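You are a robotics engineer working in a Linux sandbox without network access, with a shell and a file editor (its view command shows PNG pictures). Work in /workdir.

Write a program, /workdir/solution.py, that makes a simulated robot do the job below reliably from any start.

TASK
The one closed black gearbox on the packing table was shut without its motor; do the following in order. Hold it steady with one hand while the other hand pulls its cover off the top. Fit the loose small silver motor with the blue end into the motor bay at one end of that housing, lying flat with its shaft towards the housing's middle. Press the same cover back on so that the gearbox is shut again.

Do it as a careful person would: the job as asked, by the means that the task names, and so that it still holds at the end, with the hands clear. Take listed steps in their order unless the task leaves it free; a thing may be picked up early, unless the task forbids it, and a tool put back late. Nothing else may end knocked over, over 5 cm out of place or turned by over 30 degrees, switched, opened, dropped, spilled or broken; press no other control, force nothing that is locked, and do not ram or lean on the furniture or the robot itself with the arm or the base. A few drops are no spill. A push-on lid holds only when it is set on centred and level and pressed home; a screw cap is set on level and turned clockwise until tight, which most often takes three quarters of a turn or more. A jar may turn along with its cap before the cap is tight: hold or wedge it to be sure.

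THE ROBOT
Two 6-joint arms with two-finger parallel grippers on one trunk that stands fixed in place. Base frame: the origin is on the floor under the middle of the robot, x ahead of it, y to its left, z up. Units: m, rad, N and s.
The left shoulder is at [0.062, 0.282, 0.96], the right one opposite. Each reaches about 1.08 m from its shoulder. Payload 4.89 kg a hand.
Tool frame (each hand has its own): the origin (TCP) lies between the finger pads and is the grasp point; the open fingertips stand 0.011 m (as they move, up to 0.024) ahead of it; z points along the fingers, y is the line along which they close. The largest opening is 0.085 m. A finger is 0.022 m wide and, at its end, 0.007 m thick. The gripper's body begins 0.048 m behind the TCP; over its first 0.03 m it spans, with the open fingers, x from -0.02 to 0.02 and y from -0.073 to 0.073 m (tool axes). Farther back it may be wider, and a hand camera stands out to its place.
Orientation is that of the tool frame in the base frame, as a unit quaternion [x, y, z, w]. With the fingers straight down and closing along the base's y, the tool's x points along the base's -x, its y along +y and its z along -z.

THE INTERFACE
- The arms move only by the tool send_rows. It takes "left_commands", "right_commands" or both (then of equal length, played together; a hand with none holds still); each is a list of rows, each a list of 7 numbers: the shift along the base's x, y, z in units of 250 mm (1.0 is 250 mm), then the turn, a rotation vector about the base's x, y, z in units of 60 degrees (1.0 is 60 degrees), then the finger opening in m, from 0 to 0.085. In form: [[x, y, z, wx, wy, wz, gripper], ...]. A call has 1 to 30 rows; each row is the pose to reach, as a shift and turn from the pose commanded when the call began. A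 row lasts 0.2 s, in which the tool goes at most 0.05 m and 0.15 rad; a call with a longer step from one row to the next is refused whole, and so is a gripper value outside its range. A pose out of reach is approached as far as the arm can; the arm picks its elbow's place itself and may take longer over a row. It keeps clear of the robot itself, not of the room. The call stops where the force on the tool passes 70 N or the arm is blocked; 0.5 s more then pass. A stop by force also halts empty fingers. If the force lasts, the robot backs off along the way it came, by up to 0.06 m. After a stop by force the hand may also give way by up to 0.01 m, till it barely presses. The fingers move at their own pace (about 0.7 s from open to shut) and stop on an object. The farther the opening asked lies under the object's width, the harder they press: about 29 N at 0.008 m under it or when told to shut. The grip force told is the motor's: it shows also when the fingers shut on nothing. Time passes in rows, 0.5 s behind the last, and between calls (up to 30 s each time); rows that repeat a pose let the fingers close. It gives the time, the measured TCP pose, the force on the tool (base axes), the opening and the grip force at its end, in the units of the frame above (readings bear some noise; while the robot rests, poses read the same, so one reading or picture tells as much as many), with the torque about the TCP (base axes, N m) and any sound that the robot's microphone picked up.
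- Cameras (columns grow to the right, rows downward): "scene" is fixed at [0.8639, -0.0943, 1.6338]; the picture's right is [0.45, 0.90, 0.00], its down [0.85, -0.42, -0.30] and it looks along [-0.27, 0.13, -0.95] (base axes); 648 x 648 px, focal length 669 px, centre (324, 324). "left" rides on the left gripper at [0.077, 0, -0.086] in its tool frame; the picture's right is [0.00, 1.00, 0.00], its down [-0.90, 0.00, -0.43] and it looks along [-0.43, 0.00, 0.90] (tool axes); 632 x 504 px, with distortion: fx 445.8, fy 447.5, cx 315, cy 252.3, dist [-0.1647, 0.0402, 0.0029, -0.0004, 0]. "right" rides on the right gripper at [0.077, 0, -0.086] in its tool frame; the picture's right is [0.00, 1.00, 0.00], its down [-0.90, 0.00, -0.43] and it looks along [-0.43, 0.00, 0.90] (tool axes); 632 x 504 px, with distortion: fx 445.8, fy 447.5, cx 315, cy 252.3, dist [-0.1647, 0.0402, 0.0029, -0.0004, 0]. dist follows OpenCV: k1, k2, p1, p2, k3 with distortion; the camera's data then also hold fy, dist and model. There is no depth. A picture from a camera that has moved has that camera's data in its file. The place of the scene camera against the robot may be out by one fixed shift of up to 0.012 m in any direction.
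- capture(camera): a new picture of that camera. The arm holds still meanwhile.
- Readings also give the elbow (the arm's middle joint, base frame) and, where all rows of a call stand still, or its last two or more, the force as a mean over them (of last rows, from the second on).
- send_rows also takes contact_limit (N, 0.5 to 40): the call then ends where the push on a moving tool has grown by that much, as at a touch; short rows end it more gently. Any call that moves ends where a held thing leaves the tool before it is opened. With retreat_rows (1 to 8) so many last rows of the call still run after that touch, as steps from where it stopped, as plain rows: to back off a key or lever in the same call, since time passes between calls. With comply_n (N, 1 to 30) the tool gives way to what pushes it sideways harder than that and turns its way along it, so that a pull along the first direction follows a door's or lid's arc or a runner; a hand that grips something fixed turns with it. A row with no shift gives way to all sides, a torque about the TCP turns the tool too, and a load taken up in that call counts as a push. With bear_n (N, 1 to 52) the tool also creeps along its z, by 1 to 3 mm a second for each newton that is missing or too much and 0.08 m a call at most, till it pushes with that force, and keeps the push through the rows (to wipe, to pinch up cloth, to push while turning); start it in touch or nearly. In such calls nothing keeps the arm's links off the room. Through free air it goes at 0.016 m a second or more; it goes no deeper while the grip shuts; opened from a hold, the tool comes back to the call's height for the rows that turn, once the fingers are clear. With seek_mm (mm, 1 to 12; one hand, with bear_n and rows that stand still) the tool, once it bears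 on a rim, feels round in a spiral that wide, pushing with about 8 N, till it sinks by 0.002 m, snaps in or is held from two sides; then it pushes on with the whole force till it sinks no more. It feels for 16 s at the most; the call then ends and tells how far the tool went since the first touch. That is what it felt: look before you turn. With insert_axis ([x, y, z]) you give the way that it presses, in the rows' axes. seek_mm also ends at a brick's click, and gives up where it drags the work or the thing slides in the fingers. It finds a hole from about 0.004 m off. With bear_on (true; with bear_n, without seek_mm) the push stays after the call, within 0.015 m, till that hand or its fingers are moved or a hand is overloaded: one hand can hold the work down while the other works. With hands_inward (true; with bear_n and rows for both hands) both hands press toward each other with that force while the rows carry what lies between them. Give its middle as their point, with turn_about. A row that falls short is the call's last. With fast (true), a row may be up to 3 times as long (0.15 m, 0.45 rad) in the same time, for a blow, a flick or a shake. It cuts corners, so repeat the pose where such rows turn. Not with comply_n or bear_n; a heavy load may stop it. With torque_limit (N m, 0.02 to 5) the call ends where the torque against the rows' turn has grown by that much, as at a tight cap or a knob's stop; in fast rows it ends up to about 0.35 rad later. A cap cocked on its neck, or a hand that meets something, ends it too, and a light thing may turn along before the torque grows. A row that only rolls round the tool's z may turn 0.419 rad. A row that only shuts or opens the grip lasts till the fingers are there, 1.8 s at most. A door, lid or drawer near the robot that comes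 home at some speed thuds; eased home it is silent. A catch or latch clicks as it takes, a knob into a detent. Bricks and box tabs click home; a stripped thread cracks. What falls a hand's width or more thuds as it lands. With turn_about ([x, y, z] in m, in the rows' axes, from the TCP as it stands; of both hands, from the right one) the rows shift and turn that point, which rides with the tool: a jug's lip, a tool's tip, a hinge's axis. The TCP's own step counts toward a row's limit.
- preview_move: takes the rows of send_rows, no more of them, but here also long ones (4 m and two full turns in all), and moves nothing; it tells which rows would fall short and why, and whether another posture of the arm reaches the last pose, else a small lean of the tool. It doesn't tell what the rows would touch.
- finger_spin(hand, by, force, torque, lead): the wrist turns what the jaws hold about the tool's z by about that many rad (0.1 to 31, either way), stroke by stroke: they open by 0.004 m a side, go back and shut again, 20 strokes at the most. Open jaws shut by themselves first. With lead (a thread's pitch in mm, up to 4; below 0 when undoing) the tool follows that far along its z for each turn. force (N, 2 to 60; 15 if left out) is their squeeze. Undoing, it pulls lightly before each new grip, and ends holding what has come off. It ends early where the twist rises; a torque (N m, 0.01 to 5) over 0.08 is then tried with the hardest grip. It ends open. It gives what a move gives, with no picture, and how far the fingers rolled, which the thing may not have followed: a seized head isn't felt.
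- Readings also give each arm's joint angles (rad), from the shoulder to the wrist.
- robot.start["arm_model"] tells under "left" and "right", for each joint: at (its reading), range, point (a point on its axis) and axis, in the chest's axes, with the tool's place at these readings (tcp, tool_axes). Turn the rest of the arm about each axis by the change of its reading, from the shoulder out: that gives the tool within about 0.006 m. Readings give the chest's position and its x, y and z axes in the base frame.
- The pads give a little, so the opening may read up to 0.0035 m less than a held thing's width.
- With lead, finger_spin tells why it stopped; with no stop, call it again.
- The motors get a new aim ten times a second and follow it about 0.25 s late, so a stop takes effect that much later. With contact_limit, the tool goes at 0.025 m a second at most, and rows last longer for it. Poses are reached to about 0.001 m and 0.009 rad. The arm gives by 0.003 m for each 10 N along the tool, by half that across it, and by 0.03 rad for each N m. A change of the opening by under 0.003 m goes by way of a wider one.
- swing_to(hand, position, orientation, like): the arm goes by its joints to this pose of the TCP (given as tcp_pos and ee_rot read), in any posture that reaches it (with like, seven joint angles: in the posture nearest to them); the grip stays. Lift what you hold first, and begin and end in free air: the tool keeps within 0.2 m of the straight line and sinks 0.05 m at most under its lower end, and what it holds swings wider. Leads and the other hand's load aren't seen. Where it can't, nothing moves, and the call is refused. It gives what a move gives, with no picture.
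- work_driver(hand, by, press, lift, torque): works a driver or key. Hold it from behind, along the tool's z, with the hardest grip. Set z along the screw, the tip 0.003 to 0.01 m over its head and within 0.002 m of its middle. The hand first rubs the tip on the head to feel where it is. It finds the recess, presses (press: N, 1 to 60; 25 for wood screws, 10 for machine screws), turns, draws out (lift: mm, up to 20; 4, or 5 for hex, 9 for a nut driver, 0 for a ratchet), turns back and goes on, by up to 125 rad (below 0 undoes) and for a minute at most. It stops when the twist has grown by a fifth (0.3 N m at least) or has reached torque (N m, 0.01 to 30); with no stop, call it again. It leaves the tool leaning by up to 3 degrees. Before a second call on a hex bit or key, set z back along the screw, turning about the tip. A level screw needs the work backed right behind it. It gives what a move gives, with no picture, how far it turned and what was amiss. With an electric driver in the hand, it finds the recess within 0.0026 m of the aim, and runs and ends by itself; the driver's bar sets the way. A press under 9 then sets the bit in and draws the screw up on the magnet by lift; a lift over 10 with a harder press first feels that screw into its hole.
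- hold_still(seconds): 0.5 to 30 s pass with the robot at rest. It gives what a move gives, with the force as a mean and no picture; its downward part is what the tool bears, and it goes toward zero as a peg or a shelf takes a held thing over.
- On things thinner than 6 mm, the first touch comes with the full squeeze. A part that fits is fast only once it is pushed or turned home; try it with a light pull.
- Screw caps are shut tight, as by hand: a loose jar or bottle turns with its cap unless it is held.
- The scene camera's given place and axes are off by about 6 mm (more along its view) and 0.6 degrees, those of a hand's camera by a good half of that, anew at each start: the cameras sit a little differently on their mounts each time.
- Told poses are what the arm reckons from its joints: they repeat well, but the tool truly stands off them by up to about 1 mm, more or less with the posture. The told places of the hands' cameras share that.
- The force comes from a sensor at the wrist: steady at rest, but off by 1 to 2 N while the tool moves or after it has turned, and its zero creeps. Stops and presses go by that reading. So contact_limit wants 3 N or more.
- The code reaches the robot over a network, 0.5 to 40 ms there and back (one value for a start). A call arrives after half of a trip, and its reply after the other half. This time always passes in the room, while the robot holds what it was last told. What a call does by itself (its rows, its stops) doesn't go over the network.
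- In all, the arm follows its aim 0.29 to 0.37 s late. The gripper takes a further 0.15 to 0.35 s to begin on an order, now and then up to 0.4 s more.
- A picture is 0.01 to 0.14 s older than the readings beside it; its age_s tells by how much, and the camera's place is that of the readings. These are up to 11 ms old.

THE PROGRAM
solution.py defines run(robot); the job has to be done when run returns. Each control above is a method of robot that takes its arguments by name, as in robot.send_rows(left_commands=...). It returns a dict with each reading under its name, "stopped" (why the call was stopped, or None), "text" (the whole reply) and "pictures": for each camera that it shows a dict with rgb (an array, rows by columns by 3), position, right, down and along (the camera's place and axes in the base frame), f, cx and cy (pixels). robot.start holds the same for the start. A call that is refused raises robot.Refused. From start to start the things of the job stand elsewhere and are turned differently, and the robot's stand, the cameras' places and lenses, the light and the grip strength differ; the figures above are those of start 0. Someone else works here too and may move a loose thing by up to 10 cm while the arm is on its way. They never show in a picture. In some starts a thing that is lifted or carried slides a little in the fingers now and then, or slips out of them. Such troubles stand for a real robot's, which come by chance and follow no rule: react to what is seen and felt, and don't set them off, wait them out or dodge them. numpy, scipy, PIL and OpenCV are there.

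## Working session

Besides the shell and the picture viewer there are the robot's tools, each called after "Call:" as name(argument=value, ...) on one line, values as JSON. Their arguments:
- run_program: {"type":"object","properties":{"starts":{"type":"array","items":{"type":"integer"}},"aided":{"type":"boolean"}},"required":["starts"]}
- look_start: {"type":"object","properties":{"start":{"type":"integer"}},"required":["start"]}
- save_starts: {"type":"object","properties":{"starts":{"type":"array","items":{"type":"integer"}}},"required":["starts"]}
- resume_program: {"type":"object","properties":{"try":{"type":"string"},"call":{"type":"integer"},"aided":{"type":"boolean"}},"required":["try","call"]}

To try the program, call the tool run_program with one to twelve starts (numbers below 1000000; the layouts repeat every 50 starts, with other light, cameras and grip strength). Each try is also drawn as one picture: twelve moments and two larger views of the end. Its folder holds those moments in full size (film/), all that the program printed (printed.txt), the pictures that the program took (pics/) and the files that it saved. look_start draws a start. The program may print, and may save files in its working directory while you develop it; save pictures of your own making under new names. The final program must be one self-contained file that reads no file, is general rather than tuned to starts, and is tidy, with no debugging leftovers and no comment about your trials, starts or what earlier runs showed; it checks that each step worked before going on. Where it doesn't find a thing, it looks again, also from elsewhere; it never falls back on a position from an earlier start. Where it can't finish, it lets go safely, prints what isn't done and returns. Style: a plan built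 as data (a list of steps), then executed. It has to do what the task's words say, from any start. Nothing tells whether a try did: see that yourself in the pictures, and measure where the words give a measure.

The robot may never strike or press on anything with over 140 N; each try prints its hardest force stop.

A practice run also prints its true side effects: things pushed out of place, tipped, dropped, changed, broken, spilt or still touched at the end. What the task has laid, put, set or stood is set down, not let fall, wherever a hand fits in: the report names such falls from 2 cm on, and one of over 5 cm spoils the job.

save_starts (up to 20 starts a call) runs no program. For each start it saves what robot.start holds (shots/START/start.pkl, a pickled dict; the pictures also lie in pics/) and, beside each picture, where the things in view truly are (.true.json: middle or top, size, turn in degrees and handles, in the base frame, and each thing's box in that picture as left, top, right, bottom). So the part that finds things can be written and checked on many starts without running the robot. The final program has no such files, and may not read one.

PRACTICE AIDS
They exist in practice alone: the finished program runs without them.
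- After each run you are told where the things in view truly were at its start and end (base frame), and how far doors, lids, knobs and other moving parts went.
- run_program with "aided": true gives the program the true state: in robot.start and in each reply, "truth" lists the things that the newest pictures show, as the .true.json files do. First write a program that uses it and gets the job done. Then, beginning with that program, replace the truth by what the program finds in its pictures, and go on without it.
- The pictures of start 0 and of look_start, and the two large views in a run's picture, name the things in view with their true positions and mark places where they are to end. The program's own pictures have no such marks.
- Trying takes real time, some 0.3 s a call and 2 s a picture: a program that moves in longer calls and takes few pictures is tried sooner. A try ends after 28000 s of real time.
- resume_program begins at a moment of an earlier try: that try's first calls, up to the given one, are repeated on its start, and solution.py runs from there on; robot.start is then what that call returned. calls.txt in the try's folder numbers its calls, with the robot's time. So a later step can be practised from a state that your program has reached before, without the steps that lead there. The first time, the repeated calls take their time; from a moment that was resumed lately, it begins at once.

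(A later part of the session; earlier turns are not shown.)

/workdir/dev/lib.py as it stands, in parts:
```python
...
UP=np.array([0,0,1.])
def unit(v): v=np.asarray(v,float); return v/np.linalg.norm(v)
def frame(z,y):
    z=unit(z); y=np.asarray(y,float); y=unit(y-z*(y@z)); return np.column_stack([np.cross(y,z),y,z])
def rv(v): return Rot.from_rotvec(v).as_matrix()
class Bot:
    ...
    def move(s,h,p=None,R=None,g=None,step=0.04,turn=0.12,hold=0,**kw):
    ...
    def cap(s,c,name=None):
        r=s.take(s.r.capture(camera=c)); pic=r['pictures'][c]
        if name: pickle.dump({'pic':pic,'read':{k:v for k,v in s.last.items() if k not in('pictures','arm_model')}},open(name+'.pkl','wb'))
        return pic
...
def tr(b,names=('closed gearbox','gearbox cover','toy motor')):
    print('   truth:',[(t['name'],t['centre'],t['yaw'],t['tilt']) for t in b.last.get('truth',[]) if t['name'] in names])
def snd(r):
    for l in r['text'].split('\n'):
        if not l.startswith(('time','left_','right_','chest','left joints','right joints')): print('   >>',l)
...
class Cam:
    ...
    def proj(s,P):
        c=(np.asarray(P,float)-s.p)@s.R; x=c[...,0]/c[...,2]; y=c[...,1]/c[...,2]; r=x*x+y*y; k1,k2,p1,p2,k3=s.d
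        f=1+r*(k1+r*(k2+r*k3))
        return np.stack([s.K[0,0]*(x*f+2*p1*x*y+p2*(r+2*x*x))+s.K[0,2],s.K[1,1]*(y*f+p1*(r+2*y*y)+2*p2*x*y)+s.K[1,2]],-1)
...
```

```bash
cd /workdir/dev; ls; cat > e9.py <<'E'
def run(robot):
    b=Bot(robot); b.grip={'left':0,'right':0}
    u=unit([1,1,0]); v=unit([-1,1,0]); VL=-0.15; end=u*0.585+v*(VL+0.037)+UP*0.76
    RR=frame(-UP,-u); B=end-v*0.0985
    b.move('right',B+UP*0.043,RR,step=0.005,hold=1)
    for off in np.arange(0,8.1,0.5):
        b.move('right',B+v*off/1000+UP*0.0365,step=0.003,hold=2); l=b.last
        print(off,'real %.2f'%((l['right_tcp_pos']-B)@v*1000),'z %.4f'%l['right_tcp_pos'][2],'Fv %.1f Fz %.1f'%(l['right_ft_force']@v,l['right_ft_force'][2]),'L %.1f'%(l['left_ft_force']@v))
    b.cap('right','a'); tr(b)
    b.move('right',B+v*0.002+UP*0.0365,hold=2); print('real %.2f'%((b.last['right_tcp_pos']-B)@v*1000))
    r=b.move('right',g=0.03,hold=2); snd(r); b.cap('right','b'); tr(b)
E
cat lib.py e9.py > ../solution.py
```

```text
base.py
e1.py
e2.py
e3.py
e4.py
e5.py
e6.py
e7.py
e8.py
kin.py
lib.py
mont.py
t.py
```

Call:
resume_program(try="runs/010_start29", call=48, aided=true)

```text
start 29: the program ran to its end; ended at 84 s after 22 calls; force stops 0; side effects: housing shut was pushed out of place; housing shut is still touched; picture: runs/013_start29/film.png
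truly, at the start (base frame, m): closed gearbox middle [0.684, 0.023, 0.765], turned 45.0 degrees; toy motor middle [0.576, 0.166, 0.768], turned 27.0 degrees; motor bay top [0.656, -0.004, 0.762], turned 45.0 degrees; bottom left spares cabinet drawer middle [0.861, 0.218, 0.789], slid to 0.0 (shut 0.0, open 0.125); gearbox cover middle [0.684, 0.023, 0.776], turned 45.0 degrees
truly, at the end (base frame, m): closed gearbox middle [0.533, 0.294, 0.766], turned 135.0 degrees; toy motor middle [0.56, 0.267, 0.77], turned 136.0 degrees; motor bay top [0.561, 0.267, 0.762], turned 135.0 degrees; gearbox cover middle [0.601, 0.318, 0.765], turned 135.0 degrees; second left spares cabinet drawer middle [0.861, 0.218, 0.935], slid to 0.0 (shut 0.0, open 0.125); top left spares cabinet drawer middle [0.861, 0.218, 1.008], slid to 0.0 (shut 0.0, open 0.125)
truly, parts that move: bottom left spares cabinet drawer slides from 0 (shut) to 125 (open) mm: 0 at the start, 0 to 0 on the way, 0 at the end; second left spares cabinet drawer slides from 0 (shut) to 125 (open) mm: 0 at the start, 0 to 0 on the way, 0 at the end; top left spares cabinet drawer slides from 0 (shut) to 125 (open) mm: 0 at the start, 0 to 0 on the way, 0 at the end
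0.0 real 0.15 z 0.7967 Fv -0.4 Fz -0.7 L -0.8
0.5 real 1.14 z 0.7966 Fv -1.1 Fz -1.1 L -0.5
1.0 real 1.14 z 0.7966 Fv -1.0 Fz -1.1 L -0.1
1.5 real 2.05 z 0.7966 Fv -0.6 Fz -1.3 L -0.1
2.0 real 2.05 z 0.7967 Fv -0.6 Fz -1.4 L -0.2
2.5 real 2.76 z 0.7967 Fv -1.8 Fz -1.2 L 0.9
3.0 real 2.83 z 0.7966 Fv -2.2 Fz -1.2 L 0.9
3.5 real 3.19 z 0.7966 Fv -3.7 Fz -2.1 L 2.0
4.0 real 3.33 z 0.7966 Fv -4.1 Fz -1.7 L 2.6
4.5 real 3.96 z 0.7966 Fv -5.1 Fz -1.2 L 4.0
5.0 real 4.18 z 0.7966 Fv -5.7 Fz -1.1 L 4.7
5.5 real 4.18 z 0.7966 Fv -5.9 Fz -1.2 L 5.0
6.0 real 4.74 z 0.7967 Fv -7.8 Fz -0.9 L 6.6
6.5 real 4.74 z 0.7967 Fv -7.8 Fz -1.3 L 6.4
7.0 real 4.95 z 0.7967 Fv -8.3 Fz -1.4 L 7.1
7.5 real 5.80 z 0.7966 Fv -10.2 Fz -1.0 L 8.3
8.0 real 5.80 z 0.7966 Fv -10.3 Fz -0.5 L 8.6
   truth: [('closed gearbox', [0.531, 0.296, 0.766], 135.0, 0), ('toy motor', [0.558, 0.27, 0.775], 135.0, 1), ('gearbox cover', [0.601, 0.318, 0.765], 135.0, 0)]
real 2.97
   truth: [('closed gearbox', [0.533, 0.294, 0.766], 135.0, 0), ('toy motor', [0.56, 0.267, 0.77], 136.0, 0), ('gearbox cover', [0.601, 0.318, 0.765], 135.0, 0)]
```

```bash
cd /workdir/dev; sed -n '68,76p' ../runs/011_start29/calls.txt; cat > e10.py <<'E'
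def run(robot):
    b=Bot(robot); b.grip={'left':0,'right':0}
    u=unit([1,1,0]); v=unit([-1,1,0]); VL=-0.15; end=u*0.585+v*(VL+0.037)+UP*0.76
    RR=frame(-UP,-u); C=end-v*0.057
    def trial(du,dv,yaw):
        P=C+u*du/1000+v*dv/1000; R=rv(UP*np.radians(yaw))@RR
        b.move('right',P+UP*0.043,R,hold=2); l=b.last; real=(l['right_tcp_pos']-C)@u*1000,(l['right_tcp_pos']-C)@v*1000
        r=b.move('right',P+UP*0.030,step=0.002,hold=2); l=b.last
        print((du,dv,yaw),'real %.1f %.1f'%real,'z %.4f'%l['right_tcp_pos'][2],l['right_ft_force'],'snap' in r['text']); tr(b,('gearbox cover',)) if 0 else None
        if 'snap' in r['text']:
            b.move('right',P+UP*0.0367,g=0.045,hold=2); b.move('right',C+UP*0.05,RR); Q=end-v*0.02+UP*0.0362
            b.move('right',Q+UP*0.015); b.move('right',Q,hold=1); b.move('right',g=0,hold=2); r=b.move('right',Q+UP*0.018,step=0.002); snd(r)
            b.move('right',Q+UP*0.0005,step=0.003,hold=1); b.move('right',g=0.045,hold=2); b.move('right',Q+UP*0.015); b.move('right',C+UP*0.05); b.move('right',C+UP*0.0375,hold=1); b.move('right',g=0,hold=2)
            b.move('right',C+UP*0.043); return True
        b.move('right',P+UP*0.043)
    for series in ([(0,d,0) for d in (4,3,2,1,0)],[(0,-d,0) for d in (4,3,2,1,0)],[(d,0,0) for d in (3,2,1,0)],[(0,0,d) for d in (4,3,2,1,0)]):
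        for t in series:
            if trial(*t): break
E
cat lib.py e10.py > ../solution.py
```

```text
68 80.2 s send_rows
69 80.2 s capture
70 81.4 s send_rows
71 82.4 s send_rows
72 83.4 s send_rows
73 83.4 s capture
74 84.5 s send_rows
75 85.5 s send_rows
76 86.5 s send_rows
```

Call:
resume_program(try="runs/011_start29", call=73, aided=true)

```text
start 29: the program ran to its end; ended at 198 s after 81 calls; force stops 0; side effects: housing shut was pushed out of place; housing shut is still touched; housing shut/cap is still touched; picture: runs/014_start29/film.png
truly, at the start (base frame, m): closed gearbox middle [0.684, 0.023, 0.765], turned 45.0 degrees; toy motor middle [0.576, 0.166, 0.768], turned 27.0 degrees; motor bay top [0.656, -0.004, 0.762], turned 45.0 degrees; bottom left spares cabinet drawer middle [0.861, 0.218, 0.789], slid to 0.0 (shut 0.0, open 0.125); gearbox cover middle [0.684, 0.023, 0.776], turned 45.0 degrees
truly, at the end (base frame, m): closed gearbox middle [0.533, 0.294, 0.766], turned 135.0 degrees; toy motor middle [0.561, 0.267, 0.771], turned 134.0 degrees; motor bay top [0.561, 0.266, 0.762], turned 135.0 degrees; gearbox cover middle [0.534, 0.294, 0.783], turned 134.0 degrees; second left spares cabinet drawer middle [0.861, 0.218, 0.935], slid to 0.0 (shut 0.0, open 0.125); top left spares cabinet drawer middle [0.861, 0.218, 1.008], slid to 0.0 (shut 0.0, open 0.125)
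truly, parts that move: bottom left spares cabinet drawer slides from 0 (shut) to 125 (open) mm: 0 at the start, 0 to 0 on the way, 0 at the end; second left spares cabinet drawer slides from 0 (shut) to 125 (open) mm: 0 at the start, 0 to 0 on the way, 0 at the end; top left spares cabinet drawer slides from 0 (shut) to 125 (open) mm: 0 at the start, 0 to 0 on the way, 0 at the end
(0, 4, 0) real 0.3 3.4 z 0.7979 [-0.8, -0.4, 13.3] False
(0, 3, 0) real 0.4 3.2 z 0.7978 [-0.6, -3.0, 13.3] False
(0, 2, 0) real 0.1 1.8 z 0.7977 [-1.6, -3.0, 13.0] False
(0, 1, 0) real 0.1 1.1 z 0.7966 [-2.3, -2.6, 10.6] True
   >> heard: pop
(0, -4, 0) real 0.3 -3.8 z 0.7992 [-0.3, -1.1, 15.6] False
(0, -3, 0) real 0.1 -2.8 z 0.7989 [-1.0, -2.0, 14.8] False
(0, -2, 0) real 0.2 -2.1 z 0.7989 [-1.2, -2.2, 15.1] False
(0, -1, 0) real 0.3 -1.2 z 0.7985 [-3.0, -0.1, 14.6] False
(0, 0, 0) real -0.0 -0.2 z 0.7962 [-2.4, -1.6, 10.3] True
   >> heard: pop
(3, 0, 0) real 3.0 0.2 z 0.7966 [-3.2, -6.5, 12.5] True
   >> heard: pop
(0, 0, 4) real 0.1 -0.2 z 0.7961 [-0.1, -2.1, 8.1] True
   >> heard: pop
```

```bash
cd /workdir/dev
python3 - <<'E'
from lib import *
import json
u=unit([1,1,0]);v=unit([-1,1,0])
def feat(c,P):
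    px=c.proj(P).reshape(-1,2); ok=(px>2).all(1)&(px<645).all(1); px=px[ok].astype(int)
    if not len(px): return np.full((1,3),np.nan)
    im=cv2.GaussianBlur(c.rgb.astype(np.float32),(0,0),1)+4; r,g,b=im[px[:,1],px[:,0]].T
    return np.c_[np.log(r/b),np.log(g/np.sqrt(r*b)),(r+g+b)/3]
for s in range(0,40):
    st=pickle.load(open(f'../shots/{s}/start.pkl','rb')); c=Cam(st['pictures']['scene'])
    T={t['name']:t for t in json.load(open(f'../shots/{s}/pics/000_scene.true.json'))['things']}
    b=T['closed gearbox']['box'];c2=T['gearbox cover']['box']
    im=cv2.GaussianBlur(c.rgb.astype(np.float32),(0,0),1)+4; A=np.log(im[...,0]/im[...,2]); Bc=np.log(im[...,1]/np.sqrt(im[...,0]*im[...,2])); L=im.mean(2)
    x,y=(c2[0]+c2[2])//2,(c2[1]+c2[3])//2
    w=(A>0.25); n=(~w)&(L>60)
    m=T['toy motor']['box']; mA=A[m[1]:m[3],m[0]:m[2]]; mB=(np.log(im[...,2]/np.maximum(im[...,0],im[...,1])))
    if s%2==0 or s in(1,9,11): print(s,'wood a',np.percentile(A[w],[2,50,98]).round(2),'g',np.percentile(Bc[w],[2,50,98]).round(2),'L',np.percentile(L[w],[2,50,98]).round(),'box a %.2f L %d'%(A[y,x],L[y,x]),'neutral',np.percentile(A[n],[2,50,98]).round(2),'blue %.2f other %.2f'%(np.sort(mB[m[1]:m[3],m[0]:m[2]].ravel())[-10],np.percentile(mB,99)))
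E
```

```text
0 wood a [0.34 0.5  0.59] g [0.04 0.07 0.1 ] L [ 57.  99. 128.] box a -0.06 L 46 neutral [-0.19 -0.11  0.08] blue 0.69 other 0.03
1 wood a [0.28 0.37 0.45] g [0.05 0.08 0.1 ] L [ 76. 105. 139.] box a -0.18 L 95 neutral [-0.32 -0.24 -0.01] blue 0.51 other 0.10
2 wood a [0.32 0.4  0.51] g [0.06 0.09 0.11] L [ 61.  85. 114.] box a -0.22 L 24 neutral [-0.62 -0.28 -0.1 ] blue 0.74 other 0.21Traceback (most recent call last):
  File "<stdin>", line 12, in <module>
KeyError: 'gearbox cover'
```

```bash
cd /workdir/dev; cat > e11.py <<'E'
def RR(psi,th=0):
    h=np.array([np.cos(psi),np.sin(psi),0]); return frame(h*np.sin(th)-UP*np.cos(th),np.cross(UP,h))
def run(robot):
    b=Bot(robot)
    T={t['name']:t for t in robot.start['truth']}; pickle.dump(T,open('truth.pkl','wb'))
    b.move('left',[0.52,0.22,1.15],RR(0)); b.move('right',[0.64,-0.24,1.15],RR(0.5))
    b.cap('left','sl'); b.cap('right','sr')
    G=np.array(T['closed gearbox']['centre']); G[2]=0.76; u=unit([1,1,0])
    b.move('left',[0.45,0.4,1.15])
    R=RR(np.pi/4,0.3 if np.hypot(G[0]-.06,G[1]+.42)>0.87 else 0)
    b.move('right',G+UP*0.03-R[:,2]*0.10,R,hold=1); b.cap('right','g1')
    b.move('right',G+UP*0.03-R[:,2]*0.03,R,g=0.05,hold=1); b.cap('right','g2')
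    M=np.array(T['toy motor']['centre']); M[2]=0.76; R=RR(np.pi/4,0.5 if M@u>0.53 else 0)
    b.move('right',G+UP*0.12-u*0.05,R); b.move('right',M+UP*0.03-R[:,2]*0.09,R,hold=1); b.cap('right','m1')
    if np.hypot(M[0]-.06,M[1]+.42)<1.0: b.move('right',M+UP*0.03-R[:,2]*0.03,R,hold=1); b.cap('right','m2')
E
cat lib.py e11.py > ../solution.py
```

```text
(no output)
```

Call:
run_program(starts=[0,8,11,15,21,28,30,32,59,74,83,86], aided=true)

```text
start 0: the program ran to its end; ended at 14 s after 14 calls; force stops 0; side effects: none; picture: runs/015_start0/film.png
truly, at the start (base frame, m): closed gearbox middle [0.745, 0.033, 0.765], turned 45.0 degrees; toy motor middle [0.909, 0.096, 0.768], turned 128.0 degrees; motor bay top [0.718, 0.005, 0.762], turned 45.0 degrees; top left spares cabinet drawer middle [0.896, 0.253, 1.008], slid to 0.0 (shut 0.0, open 0.125); second left spares cabinet drawer middle [0.896, 0.253, 0.935], slid to 0.0 (shut 0.0, open 0.125); third left spares cabinet drawer middle [0.896, 0.253, 0.862], slid to 0.0 (shut 0.0, open 0.125); top second spares cabinet drawer middle [0.965, 0.185, 1.008], slid to 0.0 (shut 0.0, open 0.125); second second spares cabinet drawer middle [0.965, 0.185, 0.935], slid to 0.0 (shut 0.0, open 0.125); bottom left spares cabinet drawer middle [0.896, 0.253, 0.789], slid to 0.0 (shut 0.0, open 0.125); gearbox cover middle [0.745, 0.033, 0.776], turned 45.0 degrees; third second spares cabinet drawer middle [0.965, 0.185, 0.862], slid to 0.0 (shut 0.0, open 0.125); top third spares cabinet drawer middle [1.033, 0.116, 1.008], slid to 0.0 (shut 0.0, open 0.125); bottom second spares cabinet drawer middle [0.965, 0.185, 0.789], slid to 0.0 (shut 0.0, open 0.125); second third spares cabinet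 drawer middle [1.033, 0.116, 0.935], slid to 0.0 (shut 0.0, open 0.125)
truly, at the end (base frame, m): closed gearbox middle [0.745, 0.033, 0.765], turned 45.0 degrees; toy motor middle [0.909, 0.096, 0.768], turned 128.0 degrees; motor bay top [0.718, 0.005, 0.762], turned 45.0 degrees; toothed rack middle [1.005, 0.087, 0.775], turned -29.0 degrees; bottom second spares cabinet drawer middle [0.965, 0.185, 0.789], slid to 0.0 (shut 0.0, open 0.125); third second spares cabinet drawer middle [0.965, 0.185, 0.862], slid to 0.0 (shut 0.0, open 0.125); bottom third spares cabinet drawer middle [1.033, 0.116, 0.789], slid to 0.0 (shut 0.0, open 0.125); toothed rack middle [1.033, 0.11, 0.775], turned -52.0 degrees; third third spares cabinet drawer middle [1.033, 0.116, 0.862], slid to 0.0 (shut 0.0, open 0.125); second second spares cabinet drawer middle [0.965, 0.185, 0.935], slid to 0.0 (shut 0.0, open 0.125); gearbox cover middle [0.745, 0.033, 0.776], turned 45.0 degrees; bottom left spares cabinet drawer middle [0.896, 0.253, 0.789], slid to 0.0 (shut 0.0, open 0.125); third left spares cabinet drawer middle [0.896, 0.253, 0.862], slid to 0.0 (shut 0.0, open 0.125); second third spares cabinet drawer middle [1.033, 0.116, 0.935], slid to 0.0 (shut 0.0, open 0.125); second left spares cabinet drawer middle [0.896, 0.253, 0.935], slid to 0.0 (shut 0.0, open 0.125); bottom right spares cabinet drawer middle [1.102, 0.048, 0.789], slid to 0.0 (shut 0.0, open 0.125)
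truly, parts that move: top left spares cabinet drawer slides from 0 (shut) to 125 (open) mm: 0 at the start, 0 to 0 on the way, 0 at the end; second left spares cabinet drawer slides from 0 (shut) to 125 (open) mm: 0 at the start, 0 to 0 on the way, 0 at the end; third left spares cabinet drawer slides from 0 (shut) to 125 (open) mm: 0 at the start, 0 to 0 on the way, 0 at the end; top second spares cabinet drawer slides from 0 (shut) to 125 (open) mm: 0 at the start, 0 to 0 on the way, 0 at the end; second second spares cabinet drawer slides from 0 (shut) to 125 (open) mm: 0 at the start, 0 to 0 on the way, 0 at the end; bottom left spares cabinet drawer slides from 0 (shut) to 125 (open) mm: 0 at the start, 0 to 0 on the way, 0 at the end; third second spares cabinet drawer slides from 0 (shut) to 125 (open) mm: 0 at the start, 0 to 0 on the way, 0 at the end; top third spares cabinet drawer slides from 0 (shut) to 125 (open) mm: 0 at the start, 0 to 0 on the way, 0 at the end

start 8: the program ran to its end; ended at 14 s after 14 calls; force stops 0; side effects: none; picture: runs/015_start8/film.png
truly, at the start (base frame, m): closed gearbox middle [0.986, -0.207, 0.765], turned 45.0 degrees; toy motor middle [0.885, -0.156, 0.768], turned -101.0 degrees; motor bay top [0.958, -0.235, 0.762], turned 45.0 degrees; second left spares cabinet drawer middle [0.967, 0.183, 0.935], slid to 0.0 (shut 0.0, open 0.125); third left spares cabinet drawer middle [0.967, 0.183, 0.862], slid to 0.0 (shut 0.0, open 0.125); top second spares cabinet drawer middle [1.035, 0.115, 1.008], slid to 0.0 (shut 0.0, open 0.125); second second spares cabinet drawer middle [1.035, 0.115, 0.935], slid to 0.0 (shut 0.0, open 0.125); bottom left spares cabinet drawer middle [0.967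, 0.183, 0.789], slid to 0.0 (shut 0.0, open 0.125); third second spares cabinet drawer middle [1.035, 0.115, 0.862], slid to 0.0 (shut 0.0, open 0.125)
truly, at the end (base frame, m): closed gearbox middle [0.986, -0.207, 0.765], turned 45.0 degrees; toy motor middle [0.885, -0.156, 0.768], turned -101.0 degrees; motor bay top [0.958, -0.235, 0.762], turned 45.0 degrees; gearbox cover middle [0.986, -0.207, 0.776], turned 45.0 degrees; bottom third spares cabinet drawer middle [1.104, 0.046, 0.789], slid to 0.0 (shut 0.0, open 0.125); third third spares cabinet drawer middle [1.104, 0.046, 0.862], slid to 0.0 (shut 0.0, open 0.125); bottom second spares cabinet drawer middle [1.035, 0.115, 0.789], slid to 0.0 (shut 0.0, open 0.125); third second spares cabinet drawer middle [1.035, 0.115, 0.862], slid to 0.0 (shut 0.0, open 0.125); bottom right spares cabinet drawer middle [1.173, -0.023, 0.789], slid to 0.0 (shut 0.0, open 0.125); second third spares cabinet drawer middle [1.104, 0.046, 0.935], slid to 0.0 (shut 0.0, open 0.125); third right spares cabinet drawer middle [1.173, -0.023, 0.862], slid to 0.0 (shut 0.0, open 0.125); second second spares cabinet drawer middle [1.035, 0.115, 0.935], slid to 0.0 (shut 0.0, open 0.125); second right spares cabinet drawer middle [1.173, -0.023, 0.935], slid to 0.0 (shut 0.0, open 0.125); bottom left spares cabinet drawer middle [0.967, 0.183, 0.789], slid to 0.0 (shut 0.0, open 0.125); third left spares cabinet drawer middle [0.967, 0.183, 0.862], slid to 0.0 (shut 0.0, open 0.125); top third spares cabinet drawer middle [1.104, 0.046, 1.008], slid to 0.0 (shut 0.0, open 0.125)
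truly, parts that move: second left spares cabinet drawer slides from 0 (shut) to 125 (open) mm: 0 at the start, 0 to 0 on the way, 0 at the end; third left spares cabinet drawer slides from 0 (shut) to 125 (open) mm: 0 at the start, 0 to 0 on the way, 0 at the end; top second spares cabinet drawer slides from 0 (shut) to 125 (open) mm: 0 at the start, 0 to 0 on the way, 0 at the end; second second spares cabinet drawer slides from 0 (shut) to 125 (open) mm: 0 at the start, 0 to 0 on the way, 0 at the end; bottom left spares cabinet drawer slides from 0 (shut) to 125 (open) mm: 0 at the start, 0 to 0 on the way, 0 at the end; third second spares cabinet drawer slides from 0 (shut) to 125 (open) mm: 0 at the start, 0 to 0 on the way, 0 at the end; third right spares cabinet drawer slides from 0 (shut) to 125 (open) mm: 0 at the start, 0 to 0 on the way, 0 at the end; second right spares cabinet drawer slides from 0 (shut) to 125 (open) mm: 0 at the start, 0 to 0 on the way, 0 at the end

start 11: the program ran to its end; ended at 14 s after 14 calls; force stops 0; side effects: none; picture: runs/015_start11/film.png
truly, at the start (base frame, m): closed gearbox middle [0.693, -0.057, 0.765], turned 45.0 degrees; toy motor middle [0.791, 0.056, 0.768], turned -129.0 degrees; motor bay top [0.666, -0.084, 0.762], turned 45.0 degrees; gearbox cover middle [0.693, -0.057, 0.776], turned 45.0 degrees; top left spares cabinet drawer middle [0.861, 0.147, 1.008], slid to 0.0 (shut 0.0, open 0.125); second left spares cabinet drawer middle [0.861, 0.147, 0.935], slid to 0.0 (shut 0.0, open 0.125); third left spares cabinet drawer middle [0.861, 0.147, 0.862], slid to 0.0 (shut 0.0, open 0.125); top second spares cabinet drawer middle [0.929, 0.079, 1.008], slid to 0.0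 (shut 0.0, open 0.125); second second spares cabinet drawer middle [0.929, 0.079, 0.935], slid to 0.0 (shut 0.0, open 0.125); bottom left spares cabinet drawer middle [0.861, 0.147, 0.789], slid to 0.0 (shut 0.0, open 0.125); third second spares cabinet drawer middle [0.929, 0.079, 0.862], slid to 0.0 (shut 0.0, open 0.125)
truly, at the end (base frame, m): closed gearbox middle [0.693, -0.057, 0.765], turned 45.0 degrees; toy motor middle [0.791, 0.056, 0.768], turned -129.0 degrees; motor bay top [0.666, -0.084, 0.762], turned 45.0 degrees; bottom left spares cabinet drawer middle [0.861, 0.147, 0.789], slid to 0.0 (shut 0.0, open 0.125); third left spares cabinet drawer middle [0.861, 0.147, 0.862], slid to 0.0 (shut 0.0, open 0.125); gearbox cover middle [0.693, -0.057, 0.776], turned 45.0 degrees; bottom second spares cabinet drawer middle [0.929, 0.079, 0.789], slid to 0.0 (shut 0.0, open 0.125); third second spares cabinet drawer middle [0.929, 0.079, 0.862], slid to 0.0 (shut 0.0, open 0.125); second left spares cabinet drawer middle [0.861, 0.147, 0.935], slid to 0.0 (shut 0.0, open 0.125); second second spares cabinet drawer middle [0.929, 0.079, 0.935], slid to 0.0 (shut 0.0, open 0.125); toothed rack middle [0.97, -0.02, 0.775], turned -29.0 degrees; bottom third spares cabinet drawer middle [0.998, 0.01, 0.789], slid to 0.0 (shut 0.0, open 0.125); toothed rack middle [0.997, 0.004, 0.775], turned -52.0 degrees; top left spares cabinet drawer middle [0.861, 0.147, 1.008], slid to 0.0 (shut 0.0, open 0.125); top second spares cabinet drawer middle [0.929, 0.079, 1.008], slid to 0.0 (shut 0.0, open 0.125); second third spares cabinet drawer middle [0.998, 0.01, 0.935], slid to 0.0 (shut 0.0, open 0.125)
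truly, parts that move: top left spares cabinet drawer slides from 0 (shut) to 125 (open) mm: 0 at the start, 0 to 0 on the way, 0 at the end; second left spares cabinet drawer slides from 0 (shut) to 125 (open) mm: 0 at the start, 0 to 0 on the way, 0 at the end; third left spares cabinet drawer slides from 0 (shut) to 125 (open) mm: 0 at the start, 0 to 0 on the way, 0 at the end; top second spares cabinet drawer slides from 0 (shut) to 125 (open) mm: 0 at the start, 0 to 0 on the way, 0 at the end; second second spares cabinet drawer slides from 0 (shut) to 125 (open) mm: 0 at the start, 0 to 0 on the way, 0 at the end; bottom left spares cabinet drawer slides from 0 (shut) to 125 (open) mm: 0 at the start, 0 to 0 on the way, 0 at the end; third second spares cabinet drawer slides from 0 (shut) to 125 (open) mm: 0 at the start, 0 to 0 on the way, 0 at the end; bottom second spares cabinet drawer slides from 0 (shut) to 125 (open) mm: 0 at the start, 0 to 0 on the way, 0 at the end

start 15: the program ran to its end; ended at 14 s after 14 calls; force stops 0; side effects: none; picture: runs/015_start15/film.png
truly, at the start (base frame, m): closed gearbox middle [0.711, -0.003, 0.765], turned 45.0 degrees; toy motor middle [0.604, 0.263, 0.768], turned -130.0 degrees; motor bay top [0.683, -0.031, 0.762], turned 45.0 degrees; top left spares cabinet drawer middle [0.896, 0.183, 1.008], slid to 0.0 (shut 0.0, open 0.125); second left spares cabinet drawer middle [0.896, 0.183, 0.935], slid to 0.0 (shut 0.0, open 0.125); third left spares cabinet drawer middle [0.896, 0.183, 0.862], slid to 0.0 (shut 0.0, open 0.125); gearbox cover middle [0.711, -0.003, 0.776], turned 45.0 degrees; bottom left spares cabinet drawer middle [0.896, 0.183, 0.789], slid to 0.0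 (shut 0.0, open 0.125); top second spares cabinet drawer middle [0.965, 0.115, 1.008], slid to 0.0 (shut 0.0, open 0.125); second second spares cabinet drawer middle [0.965, 0.115, 0.935], slid to 0.0 (shut 0.0, open 0.125); third second spares cabinet drawer middle [0.965, 0.115, 0.862], slid to 0.0 (shut 0.0, open 0.125)
truly, at the end (base frame, m): closed gearbox middle [0.711, -0.003, 0.765], turned 45.0 degrees; toy motor middle [0.604, 0.263, 0.768], turned -130.0 degrees; motor bay top [0.683, -0.031, 0.762], turned 45.0 degrees; gearbox cover middle [0.711, -0.003, 0.776], turned 45.0 degrees; bottom left spares cabinet drawer middle [0.896, 0.183, 0.789], slid to 0.0 (shut 0.0, open 0.125); third left spares cabinet drawer middle [0.896, 0.183, 0.862], slid to 0.0 (shut 0.0, open 0.125); second left spares cabinet drawer middle [0.896, 0.183, 0.935], slid to 0.0 (shut 0.0, open 0.125); top left spares cabinet drawer middle [0.896, 0.183, 1.008], slid to 0.0 (shut 0.0, open 0.125); bottom second spares cabinet drawer middle [0.965, 0.115, 0.789], slid to 0.0 (shut 0.0, open 0.125); third second spares cabinet drawer middle [0.965, 0.115, 0.862], slid to 0.0 (shut 0.0, open 0.125); second second spares cabinet drawer middle [0.965, 0.115, 0.935], slid to 0.0 (shut 0.0, open 0.125); top second spares cabinet drawer middle [0.965, 0.115, 1.008], slid to 0.0 (shut 0.0, open 0.125)
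truly, parts that move: top left spares cabinet drawer slides from 0 (shut) to 125 (open) mm: 0 at the start, 0 to 0 on the way, 0 at the end; second left spares cabinet drawer slides from 0 (shut) to 125 (open) mm: 0 at the start, 0 to 0 on the way, 0 at the end; third left spares cabinet drawer slides from 0 (shut) to 125 (open) mm: 0 at the start, 0 to 0 on the way, 0 at the end; bottom left spares cabinet drawer slides from 0 (shut) to 125 (open) mm: 0 at the start, 0 to 0 on the way, 0 at the end; top second spares cabinet drawer slides from 0 (shut) to 125 (open) mm: 0 at the start, 0 to 0 on the way, 0 at the end; second second spares cabinet drawer slides from 0 (shut) to 125 (open) mm: 0 at the start, 0 to 0 on the way, 0 at the end; third second spares cabinet drawer slides from 0 (shut) to 125 (open) mm: 0 at the start, 0 to 0 on the way, 0 at the end; bottom second spares cabinet drawer slides from 0 (shut) to 125 (open) mm: 0 at the start, 0 to 0 on the way, 0 at the end

start 21: the program ran to its end; ended at 13 s after 14 calls; force stops 0; side effects: none; picture: runs/015_start21/film.png
truly, at the start (base frame, m): closed gearbox middle [0.803, -0.166, 0.765], turned 45.0 degrees; toy motor middle [0.635, -0.106, 0.768], turned -100.0 degrees; motor bay top [0.775, -0.194, 0.762], turned 45.0 degrees; top left spares cabinet drawer middle [0.861, 0.147, 1.008], slid to 0.0 (shut 0.0, open 0.125); second left spares cabinet drawer middle [0.861, 0.147, 0.935], slid to 0.0 (shut 0.0, open 0.125); third left spares cabinet drawer middle [0.861, 0.147, 0.862], slid to 0.0 (shut 0.0, open 0.125); top second spares cabinet drawer middle [0.929, 0.079, 1.008], slid to 0.0 (shut 0.0, open 0.125); gearbox cover middle [0.803, -0.166, 0.776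], turned 45.0 degrees; second second spares cabinet drawer middle [0.929, 0.079, 0.935], slid to 0.0 (shut 0.0, open 0.125); bottom left spares cabinet drawer middle [0.861, 0.147, 0.789], slid to 0.0 (shut 0.0, open 0.125); third second spares cabinet drawer middle [0.929, 0.079, 0.862], slid to 0.0 (shut 0.0, open 0.125); top third spares cabinet drawer middle [0.998, 0.01, 1.008], slid to 0.0 (shut 0.0, open 0.125)
truly, at the end (base frame, m): closed gearbox middle [0.803, -0.166, 0.765], turned 45.0 degrees; toy motor middle [0.635, -0.106, 0.768], turned -100.0 degrees; motor bay top [0.775, -0.194, 0.762], turned 45.0 degrees; gearbox cover middle [0.803, -0.166, 0.776], turned 45.0 degrees; bottom left spares cabinet drawer middle [0.861, 0.147, 0.789], slid to 0.0 (shut 0.0, open 0.125); third left spares cabinet drawer middle [0.861, 0.147, 0.862], slid to 0.0 (shut 0.0, open 0.125); bottom second spares cabinet drawer middle [0.929, 0.079, 0.789], slid to 0.0 (shut 0.0, open 0.125); third second spares cabinet drawer middle [0.929, 0.079, 0.862], slid to 0.0 (shut 0.0, open 0.125); toothed rack middle [0.97, -0.02, 0.775], turned -29.0 degrees; second left spares cabinet drawer middle [0.861, 0.147, 0.935], slid to 0.0 (shut 0.0, open 0.125); second second spares cabinet drawer middle [0.929, 0.079, 0.935], slid to 0.0 (shut 0.0, open 0.125); bottom third spares cabinet drawer middle [0.998, 0.01, 0.789], slid to 0.0 (shut 0.0, open 0.125); third third spares cabinet drawer middle [0.998, 0.01, 0.862], slid to 0.0 (shut 0.0, open 0.125); top left spares cabinet drawer middle [0.861, 0.147, 1.008], slid to 0.0 (shut 0.0, open 0.125); top second spares cabinet drawer middle [0.929, 0.079, 1.008], slid to 0.0 (shut 0.0, open 0.125); second third spares cabinet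 drawer middle [0.998, 0.01, 0.935], slid to 0.0 (shut 0.0, open 0.125)
truly, parts that move: top left spares cabinet drawer slides from 0 (shut) to 125 (open) mm: 0 at the start, 0 to 0 on the way, 0 at the end; second left spares cabinet drawer slides from 0 (shut) to 125 (open) mm: 0 at the start, 0 to 0 on the way, 0 at the end; third left spares cabinet drawer slides from 0 (shut) to 125 (open) mm: 0 at the start, 0 to 0 on the way, 0 at the end; top second spares cabinet drawer slides from 0 (shut) to 125 (open) mm: 0 at the start, 0 to 0 on the way, 0 at the end; second second spares cabinet drawer slides from 0 (shut) to 125 (open) mm: 0 at the start, 0 to 0 on the way, 0 at the end; bottom left spares cabinet drawer slides from 0 (shut) to 125 (open) mm: 0 at the start, 0 to 0 on the way, 0 at the end; third second spares cabinet drawer slides from 0 (shut) to 125 (open) mm: 0 at the start, 0 to 0 on the way, 0 at the end; top third spares cabinet drawer slides from 0 (shut) to 125 (open) mm: 0 at the start, 0 to 0 on the way, 0 at the end

start 28: the program ran to its end; ended at 12 s after 12 calls; force stops 0; side effects: none; picture: runs/015_start28/film.png
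truly, at the start (base frame, m): closed gearbox middle [0.919, -0.141, 0.765], turned 45.0 degrees; toy motor middle [1.068, -0.095, 0.768], turned -22.0 degrees; motor bay top [0.892, -0.169, 0.762], turned 45.0 degrees; top left spares cabinet drawer middle [0.967, 0.183, 1.008], slid to 0.0 (shut 0.0, open 0.125); second left spares cabinet drawer middle [0.967, 0.183, 0.935], slid to 0.0 (shut 0.0, open 0.125); third left spares cabinet drawer middle [0.967, 0.183, 0.862], slid to 0.0 (shut 0.0, open 0.125); bottom left spares cabinet drawer middle [0.967, 0.183, 0.789], slid to 0.0 (shut 0.0, open 0.125); top second spares cabinet drawer middle [1.035, 0.115, 1.008], slid to 0.0 (shut 0.0, open 0.125); second second spares cabinet drawer middle [1.035, 0.115, 0.935], slid to 0.0 (shut 0.0, open 0.125)
truly, at the end (base frame, m): closed gearbox middle [0.919, -0.141, 0.765], turned 45.0 degrees; toy motor middle [1.068, -0.095, 0.768], turned -22.0 degrees; motor bay top [0.892, -0.169, 0.762], turned 45.0 degrees; gearbox cover middle [0.919, -0.141, 0.776], turned 45.0 degrees; third right spares cabinet drawer middle [1.173, -0.023, 0.862], slid to 0.0 (shut 0.0, open 0.125); toothed rack middle [1.076, 0.016, 0.775], turned -29.0 degrees; second right spares cabinet drawer middle [1.173, -0.023, 0.935], slid to 0.0 (shut 0.0, open 0.125); third third spares cabinet drawer middle [1.104, 0.046, 0.862], slid to 0.0 (shut 0.0, open 0.125); bottom right spares cabinet drawer middle [1.173, -0.023, 0.789], slid to 0.0 (shut 0.0, open 0.125); second third spares cabinet drawer middle [1.104, 0.046, 0.935], slid to 0.0 (shut 0.0, open 0.125); bottom third spares cabinet drawer middle [1.104, 0.046, 0.789], slid to 0.0 (shut 0.0, open 0.125); toothed rack middle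 [1.103, 0.039, 0.775], turned -52.0 degrees; top right spares cabinet drawer middle [1.173, -0.023, 1.008], slid to 0.0 (shut 0.0, open 0.125); top third spares cabinet drawer middle [1.104, 0.046, 1.008], slid to 0.0 (shut 0.0, open 0.125); toothed rack middle [1.131, 0.063, 0.775], turned -46.0 degrees; third second spares cabinet drawer middle [1.035, 0.115, 0.862], slid to 0.0 (shut 0.0, open 0.125)
truly, parts that move: top left spares cabinet drawer slides from 0 (shut) to 125 (open) mm: 0 at the start, 0 to 0 on the way, 0 at the end; second left spares cabinet drawer slides from 0 (shut) to 125 (open) mm: 0 at the start, 0 to 0 on the way, 0 at the end; third left spares cabinet drawer slides from 0 (shut) to 125 (open) mm: 0 at the start, 0 to 0 on the way, 0 at the end; bottom left spares cabinet drawer slides from 0 (shut) to 125 (open) mm: 0 at the start, 0 to 0 on the way, 0 at the end; top second spares cabinet drawer slides from 0 (shut) to 125 (open) mm: 0 at the start, 0 to 0 on the way, 0 at the end; second second spares cabinet drawer slides from 0 (shut) to 125 (open) mm: 0 at the start, 0 to 0 on the way, 0 at the end; third third spares cabinet drawer slides from 0 (shut) to 125 (open) mm: 0 at the start, 0 to 0 on the way, 0 at the end; second third spares cabinet drawer slides from 0 (shut) to 125 (open) mm: 0 at the start, 0 to 0 on the way, 0 at the end

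start 30: the program ran to its end; ended at 13 s after 14 calls; force stops 0; side effects: none; picture: runs/015_start30/film.png
truly, at the start (base frame, m): closed gearbox middle [0.764, -0.128, 0.765], turned 45.0 degrees; toy motor middle [0.819, -0.058, 0.768], turned -178.0 degrees; motor bay top [0.737, -0.155, 0.762], turned 45.0 degrees; top left spares cabinet drawer middle [0.825, 0.183, 1.008], slid to 0.0 (shut 0.0, open 0.125); second left spares cabinet drawer middle [0.825, 0.183, 0.935], slid to 0.0 (shut 0.0, open 0.125); third left spares cabinet drawer middle [0.825, 0.183, 0.862], slid to 0.0 (shut 0.0, open 0.125); top second spares cabinet drawer middle [0.894, 0.114, 1.008], slid to 0.0 (shut 0.0, open 0.125); second second spares cabinet drawer middle [0.894, 0.114, 0.935], slid to 0.0 (shut 0.0, open 0.125); bottom left spares cabinet drawer middle [0.825, 0.183, 0.789], slid to 0.0 (shut 0.0, open 0.125); gearbox cover middle [0.764, -0.128, 0.776], turned 45.0 degrees; third second spares cabinet drawer middle [0.894, 0.114, 0.862], slid to 0.0 (shut 0.0, open 0.125)
truly, at the end (base frame, m): closed gearbox middle [0.764, -0.128, 0.765], turned 45.0 degrees; toy motor middle [0.819, -0.058, 0.768], turned -178.0 degrees; motor bay top [0.737, -0.155, 0.762], turned 45.0 degrees; gearbox cover middle [0.764, -0.128, 0.776], turned 45.0 degrees; toothed rack middle [0.934, 0.016, 0.775], turned -29.0 degrees; bottom third spares cabinet drawer middle [0.963, 0.046, 0.789], slid to 0.0 (shut 0.0, open 0.125); toothed rack middle [0.962, 0.039, 0.775], turned -52.0 degrees; third third spares cabinet drawer middle [0.963, 0.046, 0.862], slid to 0.0 (shut 0.0, open 0.125); bottom second spares cabinet drawer middle [0.894,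 0.114, 0.789], slid to 0.0 (shut 0.0, open 0.125); third second spares cabinet drawer middle [0.894, 0.114, 0.862], slid to 0.0 (shut 0.0, open 0.125); second third spares cabinet drawer middle [0.963, 0.046, 0.935], slid to 0.0 (shut 0.0, open 0.125); bottom right spares cabinet drawer middle [1.031, -0.023, 0.789], slid to 0.0 (shut 0.0, open 0.125); toothed rack middle [0.989, 0.063, 0.775], turned -46.0 degrees; third right spares cabinet drawer middle [1.031, -0.023, 0.862], slid to 0.0 (shut 0.0, open 0.125); second second spares cabinet drawer middle [0.894, 0.114, 0.935], slid to 0.0 (shut 0.0, open 0.125); bottom left spares cabinet drawer middle [0.825, 0.183, 0.789], slid to 0.0 (shut 0.0, open 0.125)
truly, parts that move: top left spares cabinet drawer slides from 0 (shut) to 125 (open) mm: 0 at the start, 0 to 0 on the way, 0 at the end; second left spares cabinet drawer slides from 0 (shut) to 125 (open) mm: 0 at the start, 0 to 0 on the way, 0 at the end; third left spares cabinet drawer slides from 0 (shut) to 125 (open) mm: 0 at the start, 0 to 0 on the way, 0 at the end; top second spares cabinet drawer slides from 0 (shut) to 125 (open) mm: 0 at the start, 0 to 0 on the way, 0 at the end; second second spares cabinet drawer slides from 0 (shut) to 125 (open) mm: 0 at the start, 0 to 0 on the way, 0 at the end; bottom left spares cabinet drawer slides from 0 (shut) to 125 (open) mm: 0 at the start, 0 to 0 on the way, 0 at the end; third second spares cabinet drawer slides from 0 (shut) to 125 (open) mm: 0 at the start, 0 to 0 on the way, 0 at the end; third third spares cabinet drawer slides from 0 (shut) to 125 (open) mm: 0 at the start, 0 to 0 on the way, 0 at the end

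start 32: the program ran to its end; ended at 13 s after 14 calls; force stops 0; side effects: none; picture: runs/015_start32/film.png
truly, at the start (base frame, m): closed gearbox middle [0.758, 0.02, 0.765], turned 45.0 degrees; toy motor middle [0.86, 0.014, 0.768], turned -86.0 degrees; motor bay top [0.731, -0.007, 0.762], turned 45.0 degrees; top left spares cabinet drawer middle [0.931, 0.218, 1.008], slid to 0.0 (shut 0.0, open 0.125); second left spares cabinet drawer middle [0.931, 0.218, 0.935], slid to 0.0 (shut 0.0, open 0.125); gearbox cover middle [0.758, 0.02, 0.776], turned 45.0 degrees; third left spares cabinet drawer middle [0.931, 0.218, 0.862], slid to 0.0 (shut 0.0, open 0.125)
truly, at the end (base frame, m): closed gearbox middle [0.758, 0.02, 0.765], turned 45.0 degrees; toy motor middle [0.86, 0.014, 0.768], turned -86.0 degrees; motor bay top [0.731, -0.007, 0.762], turned 45.0 degrees; gearbox cover middle [0.758, 0.02, 0.776], turned 45.0 degrees; toothed rack middle [1.04, 0.052, 0.775], turned -29.0 degrees; bottom second spares cabinet drawer middle [1.0, 0.15, 0.789], slid to 0.0 (shut 0.0, open 0.125); third second spares cabinet drawer middle [1.0, 0.15, 0.862], slid to 0.0 (shut 0.0, open 0.125); bottom left spares cabinet drawer middle [0.931, 0.218, 0.789], slid to 0.0 (shut 0.0, open 0.125); bottom third spares cabinet drawer middle [1.069, 0.081, 0.789], slid to 0.0 (shut 0.0, open 0.125); third left spares cabinet drawer middle [0.931, 0.218, 0.862], slid to 0.0 (shut 0.0, open 0.125); third third spares cabinet drawer middle [1.069, 0.081, 0.862], slid to 0.0 (shut 0.0, open 0.125); second second spares cabinet drawer middle [1.0, 0.15, 0.935], slid to 0.0 (shut 0.0, open 0.125); second left spares cabinet drawer middle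 [0.931, 0.218, 0.935], slid to 0.0 (shut 0.0, open 0.125); second third spares cabinet drawer middle [1.069, 0.081, 0.935], slid to 0.0 (shut 0.0, open 0.125); top second spares cabinet drawer middle [1.0, 0.15, 1.008], slid to 0.0 (shut 0.0, open 0.125); bottom right spares cabinet drawer middle [1.137, 0.013, 0.789], slid to 0.0 (shut 0.0, open 0.125)
truly, parts that move: top left spares cabinet drawer slides from 0 (shut) to 125 (open) mm: 0 at the start, 0 to 0 on the way, 0 at the end; second left spares cabinet drawer slides from 0 (shut) to 125 (open) mm: 0 at the start, 0 to 0 on the way, 0 at the end; third left spares cabinet drawer slides from 0 (shut) to 125 (open) mm: 0 at the start, 0 to 0 on the way, 0 at the end; third second spares cabinet drawer slides from 0 (shut) to 125 (open) mm: 0 at the start, 0 to 0 on the way, 0 at the end; second second spares cabinet drawer slides from 0 (shut) to 125 (open) mm: 0 at the start, 0 to 0 on the way, 0 at the end; bottom left spares cabinet drawer slides from 0 (shut) to 125 (open) mm: 0 at the start, 0 to 0 on the way, 0 at the end; bottom second spares cabinet drawer slides from 0 (shut) to 125 (open) mm: 0 at the start, 0 to 0 on the way, 0 at the end; top second spares cabinet drawer slides from 0 (shut) to 125 (open) mm: 0 at the start, 0 to 0 on the way, 0 at the end

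start 59: the program ran to its end; ended at 14 s after 14 calls; force stops 0; side effects: none; picture: runs/015_start59/film.png
truly, at the start (base frame, m): closed gearbox middle [0.723, -0.016, 0.765], turned 45.0 degrees; toy motor middle [0.673, 0.143, 0.768], turned 45.0 degrees; motor bay top [0.696, -0.044, 0.762], turned 45.0 degrees; top left spares cabinet drawer middle [0.896, 0.183, 1.008], slid to 0.0 (shut 0.0, open 0.125); second left spares cabinet drawer middle [0.896, 0.183, 0.935], slid to 0.0 (shut 0.0, open 0.125); third left spares cabinet drawer middle [0.896, 0.183, 0.862], slid to 0.0 (shut 0.0, open 0.125); top second spares cabinet drawer middle [0.965, 0.114, 1.008], slid to 0.0 (shut 0.0, open 0.125); bottom left spares cabinet drawer middle [0.896, 0.183, 0.789], slid to 0.0 (shut 0.0, open 0.125); second second spares cabinet drawer middle [0.965, 0.114, 0.935], slid to 0.0 (shut 0.0, open 0.125); gearbox cover middle [0.723, -0.016, 0.776], turned 45.0 degrees; third second spares cabinet drawer middle [0.965, 0.114, 0.862], slid to 0.0 (shut 0.0, open 0.125); bottom second spares cabinet drawer middle [0.965, 0.114, 0.789], slid to 0.0 (shut 0.0, open 0.125); packing box middle [1.084, -0.264, 0.79], turned -42.0 degrees; top third spares cabinet drawer middle [1.033, 0.046, 1.008], slid to 0.0 (shut 0.0, open 0.125)
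truly, at the end (base frame, m): closed gearbox middle [0.723, -0.016, 0.765], turned 45.0 degrees; toy motor middle [0.673, 0.143, 0.768], turned 45.0 degrees; motor bay top [0.696, -0.044, 0.762], turned 45.0 degrees; gearbox cover middle [0.723, -0.016, 0.776], turned 45.0 degrees; bottom left spares cabinet drawer middle [0.896, 0.183, 0.789], slid to 0.0 (shut 0.0, open 0.125); third left spares cabinet drawer middle [0.896, 0.183, 0.862], slid to 0.0 (shut 0.0, open 0.125); second left spares cabinet drawer middle [0.896, 0.183, 0.935], slid to 0.0 (shut 0.0, open 0.125); bottom second spares cabinet drawer middle [0.965, 0.114, 0.789], slid to 0.0 (shut 0.0, open 0.125); third second spares cabinet drawer middle [0.965, 0.114, 0.862], slid to 0.0 (shut 0.0, open 0.125); top left spares cabinet drawer middle [0.896, 0.183, 1.008], slid to 0.0 (shut 0.0, open 0.125); second second spares cabinet drawer middle [0.965, 0.114, 0.935], slid to 0.0 (shut 0.0, open 0.125); top second spares cabinet drawer middle [0.965, 0.114, 1.008], slid to 0.0 (shut 0.0, open 0.125); bottom third spares cabinet drawer middle [1.033, 0.046, 0.789], slid to 0.0 (shut 0.0, open 0.125); third third spares cabinet drawer middle [1.033, 0.046, 0.862], slid to 0.0 (shut 0.0, open 0.125); second third spares cabinet drawer middle [1.033, 0.046, 0.935], slid to 0.0 (shut 0.0, open 0.125); top third spares cabinet drawer middle [1.033, 0.046, 1.008], slid to 0.0 (shut 0.0, open 0.125)
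truly, parts that move: top left spares cabinet drawer slides from 0 (shut) to 125 (open) mm: 0 at the start, 0 to 0 on the way, 0 at the end; second left spares cabinet drawer slides from 0 (shut) to 125 (open) mm: 0 at the start, 0 to 0 on the way, 0 at the end; third left spares cabinet drawer slides from 0 (shut) to 125 (open) mm: 0 at the start, 0 to 0 on the way, 0 at the end; top second spares cabinet drawer slides from 0 (shut) to 125 (open) mm: 0 at the start, 0 to 0 on the way, 0 at the end; bottom left spares cabinet drawer slides from 0 (shut) to 125 (open) mm: 0 at the start, 0 to 0 on the way, 0 at the end; second second spares cabinet drawer slides from 0 (shut) to 125 (open) mm: 0 at the start, 0 to 0 on the way, 0 at the end; third second spares cabinet drawer slides from 0 (shut) to 125 (open) mm: 0 at the start, 0 to 0 on the way, 0 at the end; bottom second spares cabinet drawer slides from 0 (shut) to 125 (open) mm: 0 at the start, 0 to 0 on the way, 0 at the end

start 74: the program ran to its end; ended at 13 s after 14 calls; force stops 0; side effects: none; picture: runs/015_start74/film.png
truly, at the start (base frame, m): closed gearbox middle [0.736, -0.112, 0.765], turned 45.0 degrees; toy motor middle [0.64, -0.048, 0.768], turned 86.0 degrees; motor bay top [0.709, -0.14, 0.762], turned 45.0 degrees; second left spares cabinet drawer middle [0.896, 0.183, 0.935], slid to 0.0 (shut 0.0, open 0.125); third left spares cabinet drawer middle [0.896, 0.183, 0.862], slid to 0.0 (shut 0.0, open 0.125); bottom left spares cabinet drawer middle [0.896, 0.183, 0.789], slid to 0.0 (shut 0.0, open 0.125); third second spares cabinet drawer middle [0.965, 0.115, 0.862], slid to 0.0 (shut 0.0, open 0.125); gearbox cover middle [0.736, -0.112, 0.776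], turned 45.0 degrees; bottom second spares cabinet drawer middle [0.965, 0.115, 0.789], slid to 0.0 (shut 0.0, open 0.125); third third spares cabinet drawer middle [1.033, 0.046, 0.862], slid to 0.0 (shut 0.0, open 0.125); bottom third spares cabinet drawer middle [1.033, 0.046, 0.789], slid to 0.0 (shut 0.0, open 0.125)
truly, at the end (base frame, m): closed gearbox middle [0.736, -0.112, 0.765], turned 45.0 degrees; toy motor middle [0.64, -0.048, 0.768], turned 86.0 degrees; motor bay top [0.709, -0.14, 0.762], turned 45.0 degrees; gearbox cover middle [0.736, -0.112, 0.776], turned 45.0 degrees; bottom left spares cabinet drawer middle [0.896, 0.183, 0.789], slid to 0.0 (shut 0.0, open 0.125); third left spares cabinet drawer middle [0.896, 0.183, 0.862], slid to 0.0 (shut 0.0, open 0.125); second left spares cabinet drawer middle [0.896, 0.183, 0.935], slid to 0.0 (shut 0.0, open 0.125); bottom second spares cabinet drawer middle [0.965, 0.115, 0.789], slid to 0.0 (shut 0.0, open 0.125); third second spares cabinet drawer middle [0.965, 0.115, 0.862], slid to 0.0 (shut 0.0, open 0.125); second second spares cabinet drawer middle [0.965, 0.115, 0.935], slid to 0.0 (shut 0.0, open 0.125); top left spares cabinet drawer middle [0.896, 0.183, 1.008], slid to 0.0 (shut 0.0, open 0.125); bottom third spares cabinet drawer middle [1.033, 0.046, 0.789], slid to 0.0 (shut 0.0, open 0.125); third third spares cabinet drawer middle [1.033, 0.046, 0.862], slid to 0.0 (shut 0.0, open 0.125); second third spares cabinet drawer middle [1.033, 0.046, 0.935], slid to 0.0 (shut 0.0, open 0.125)
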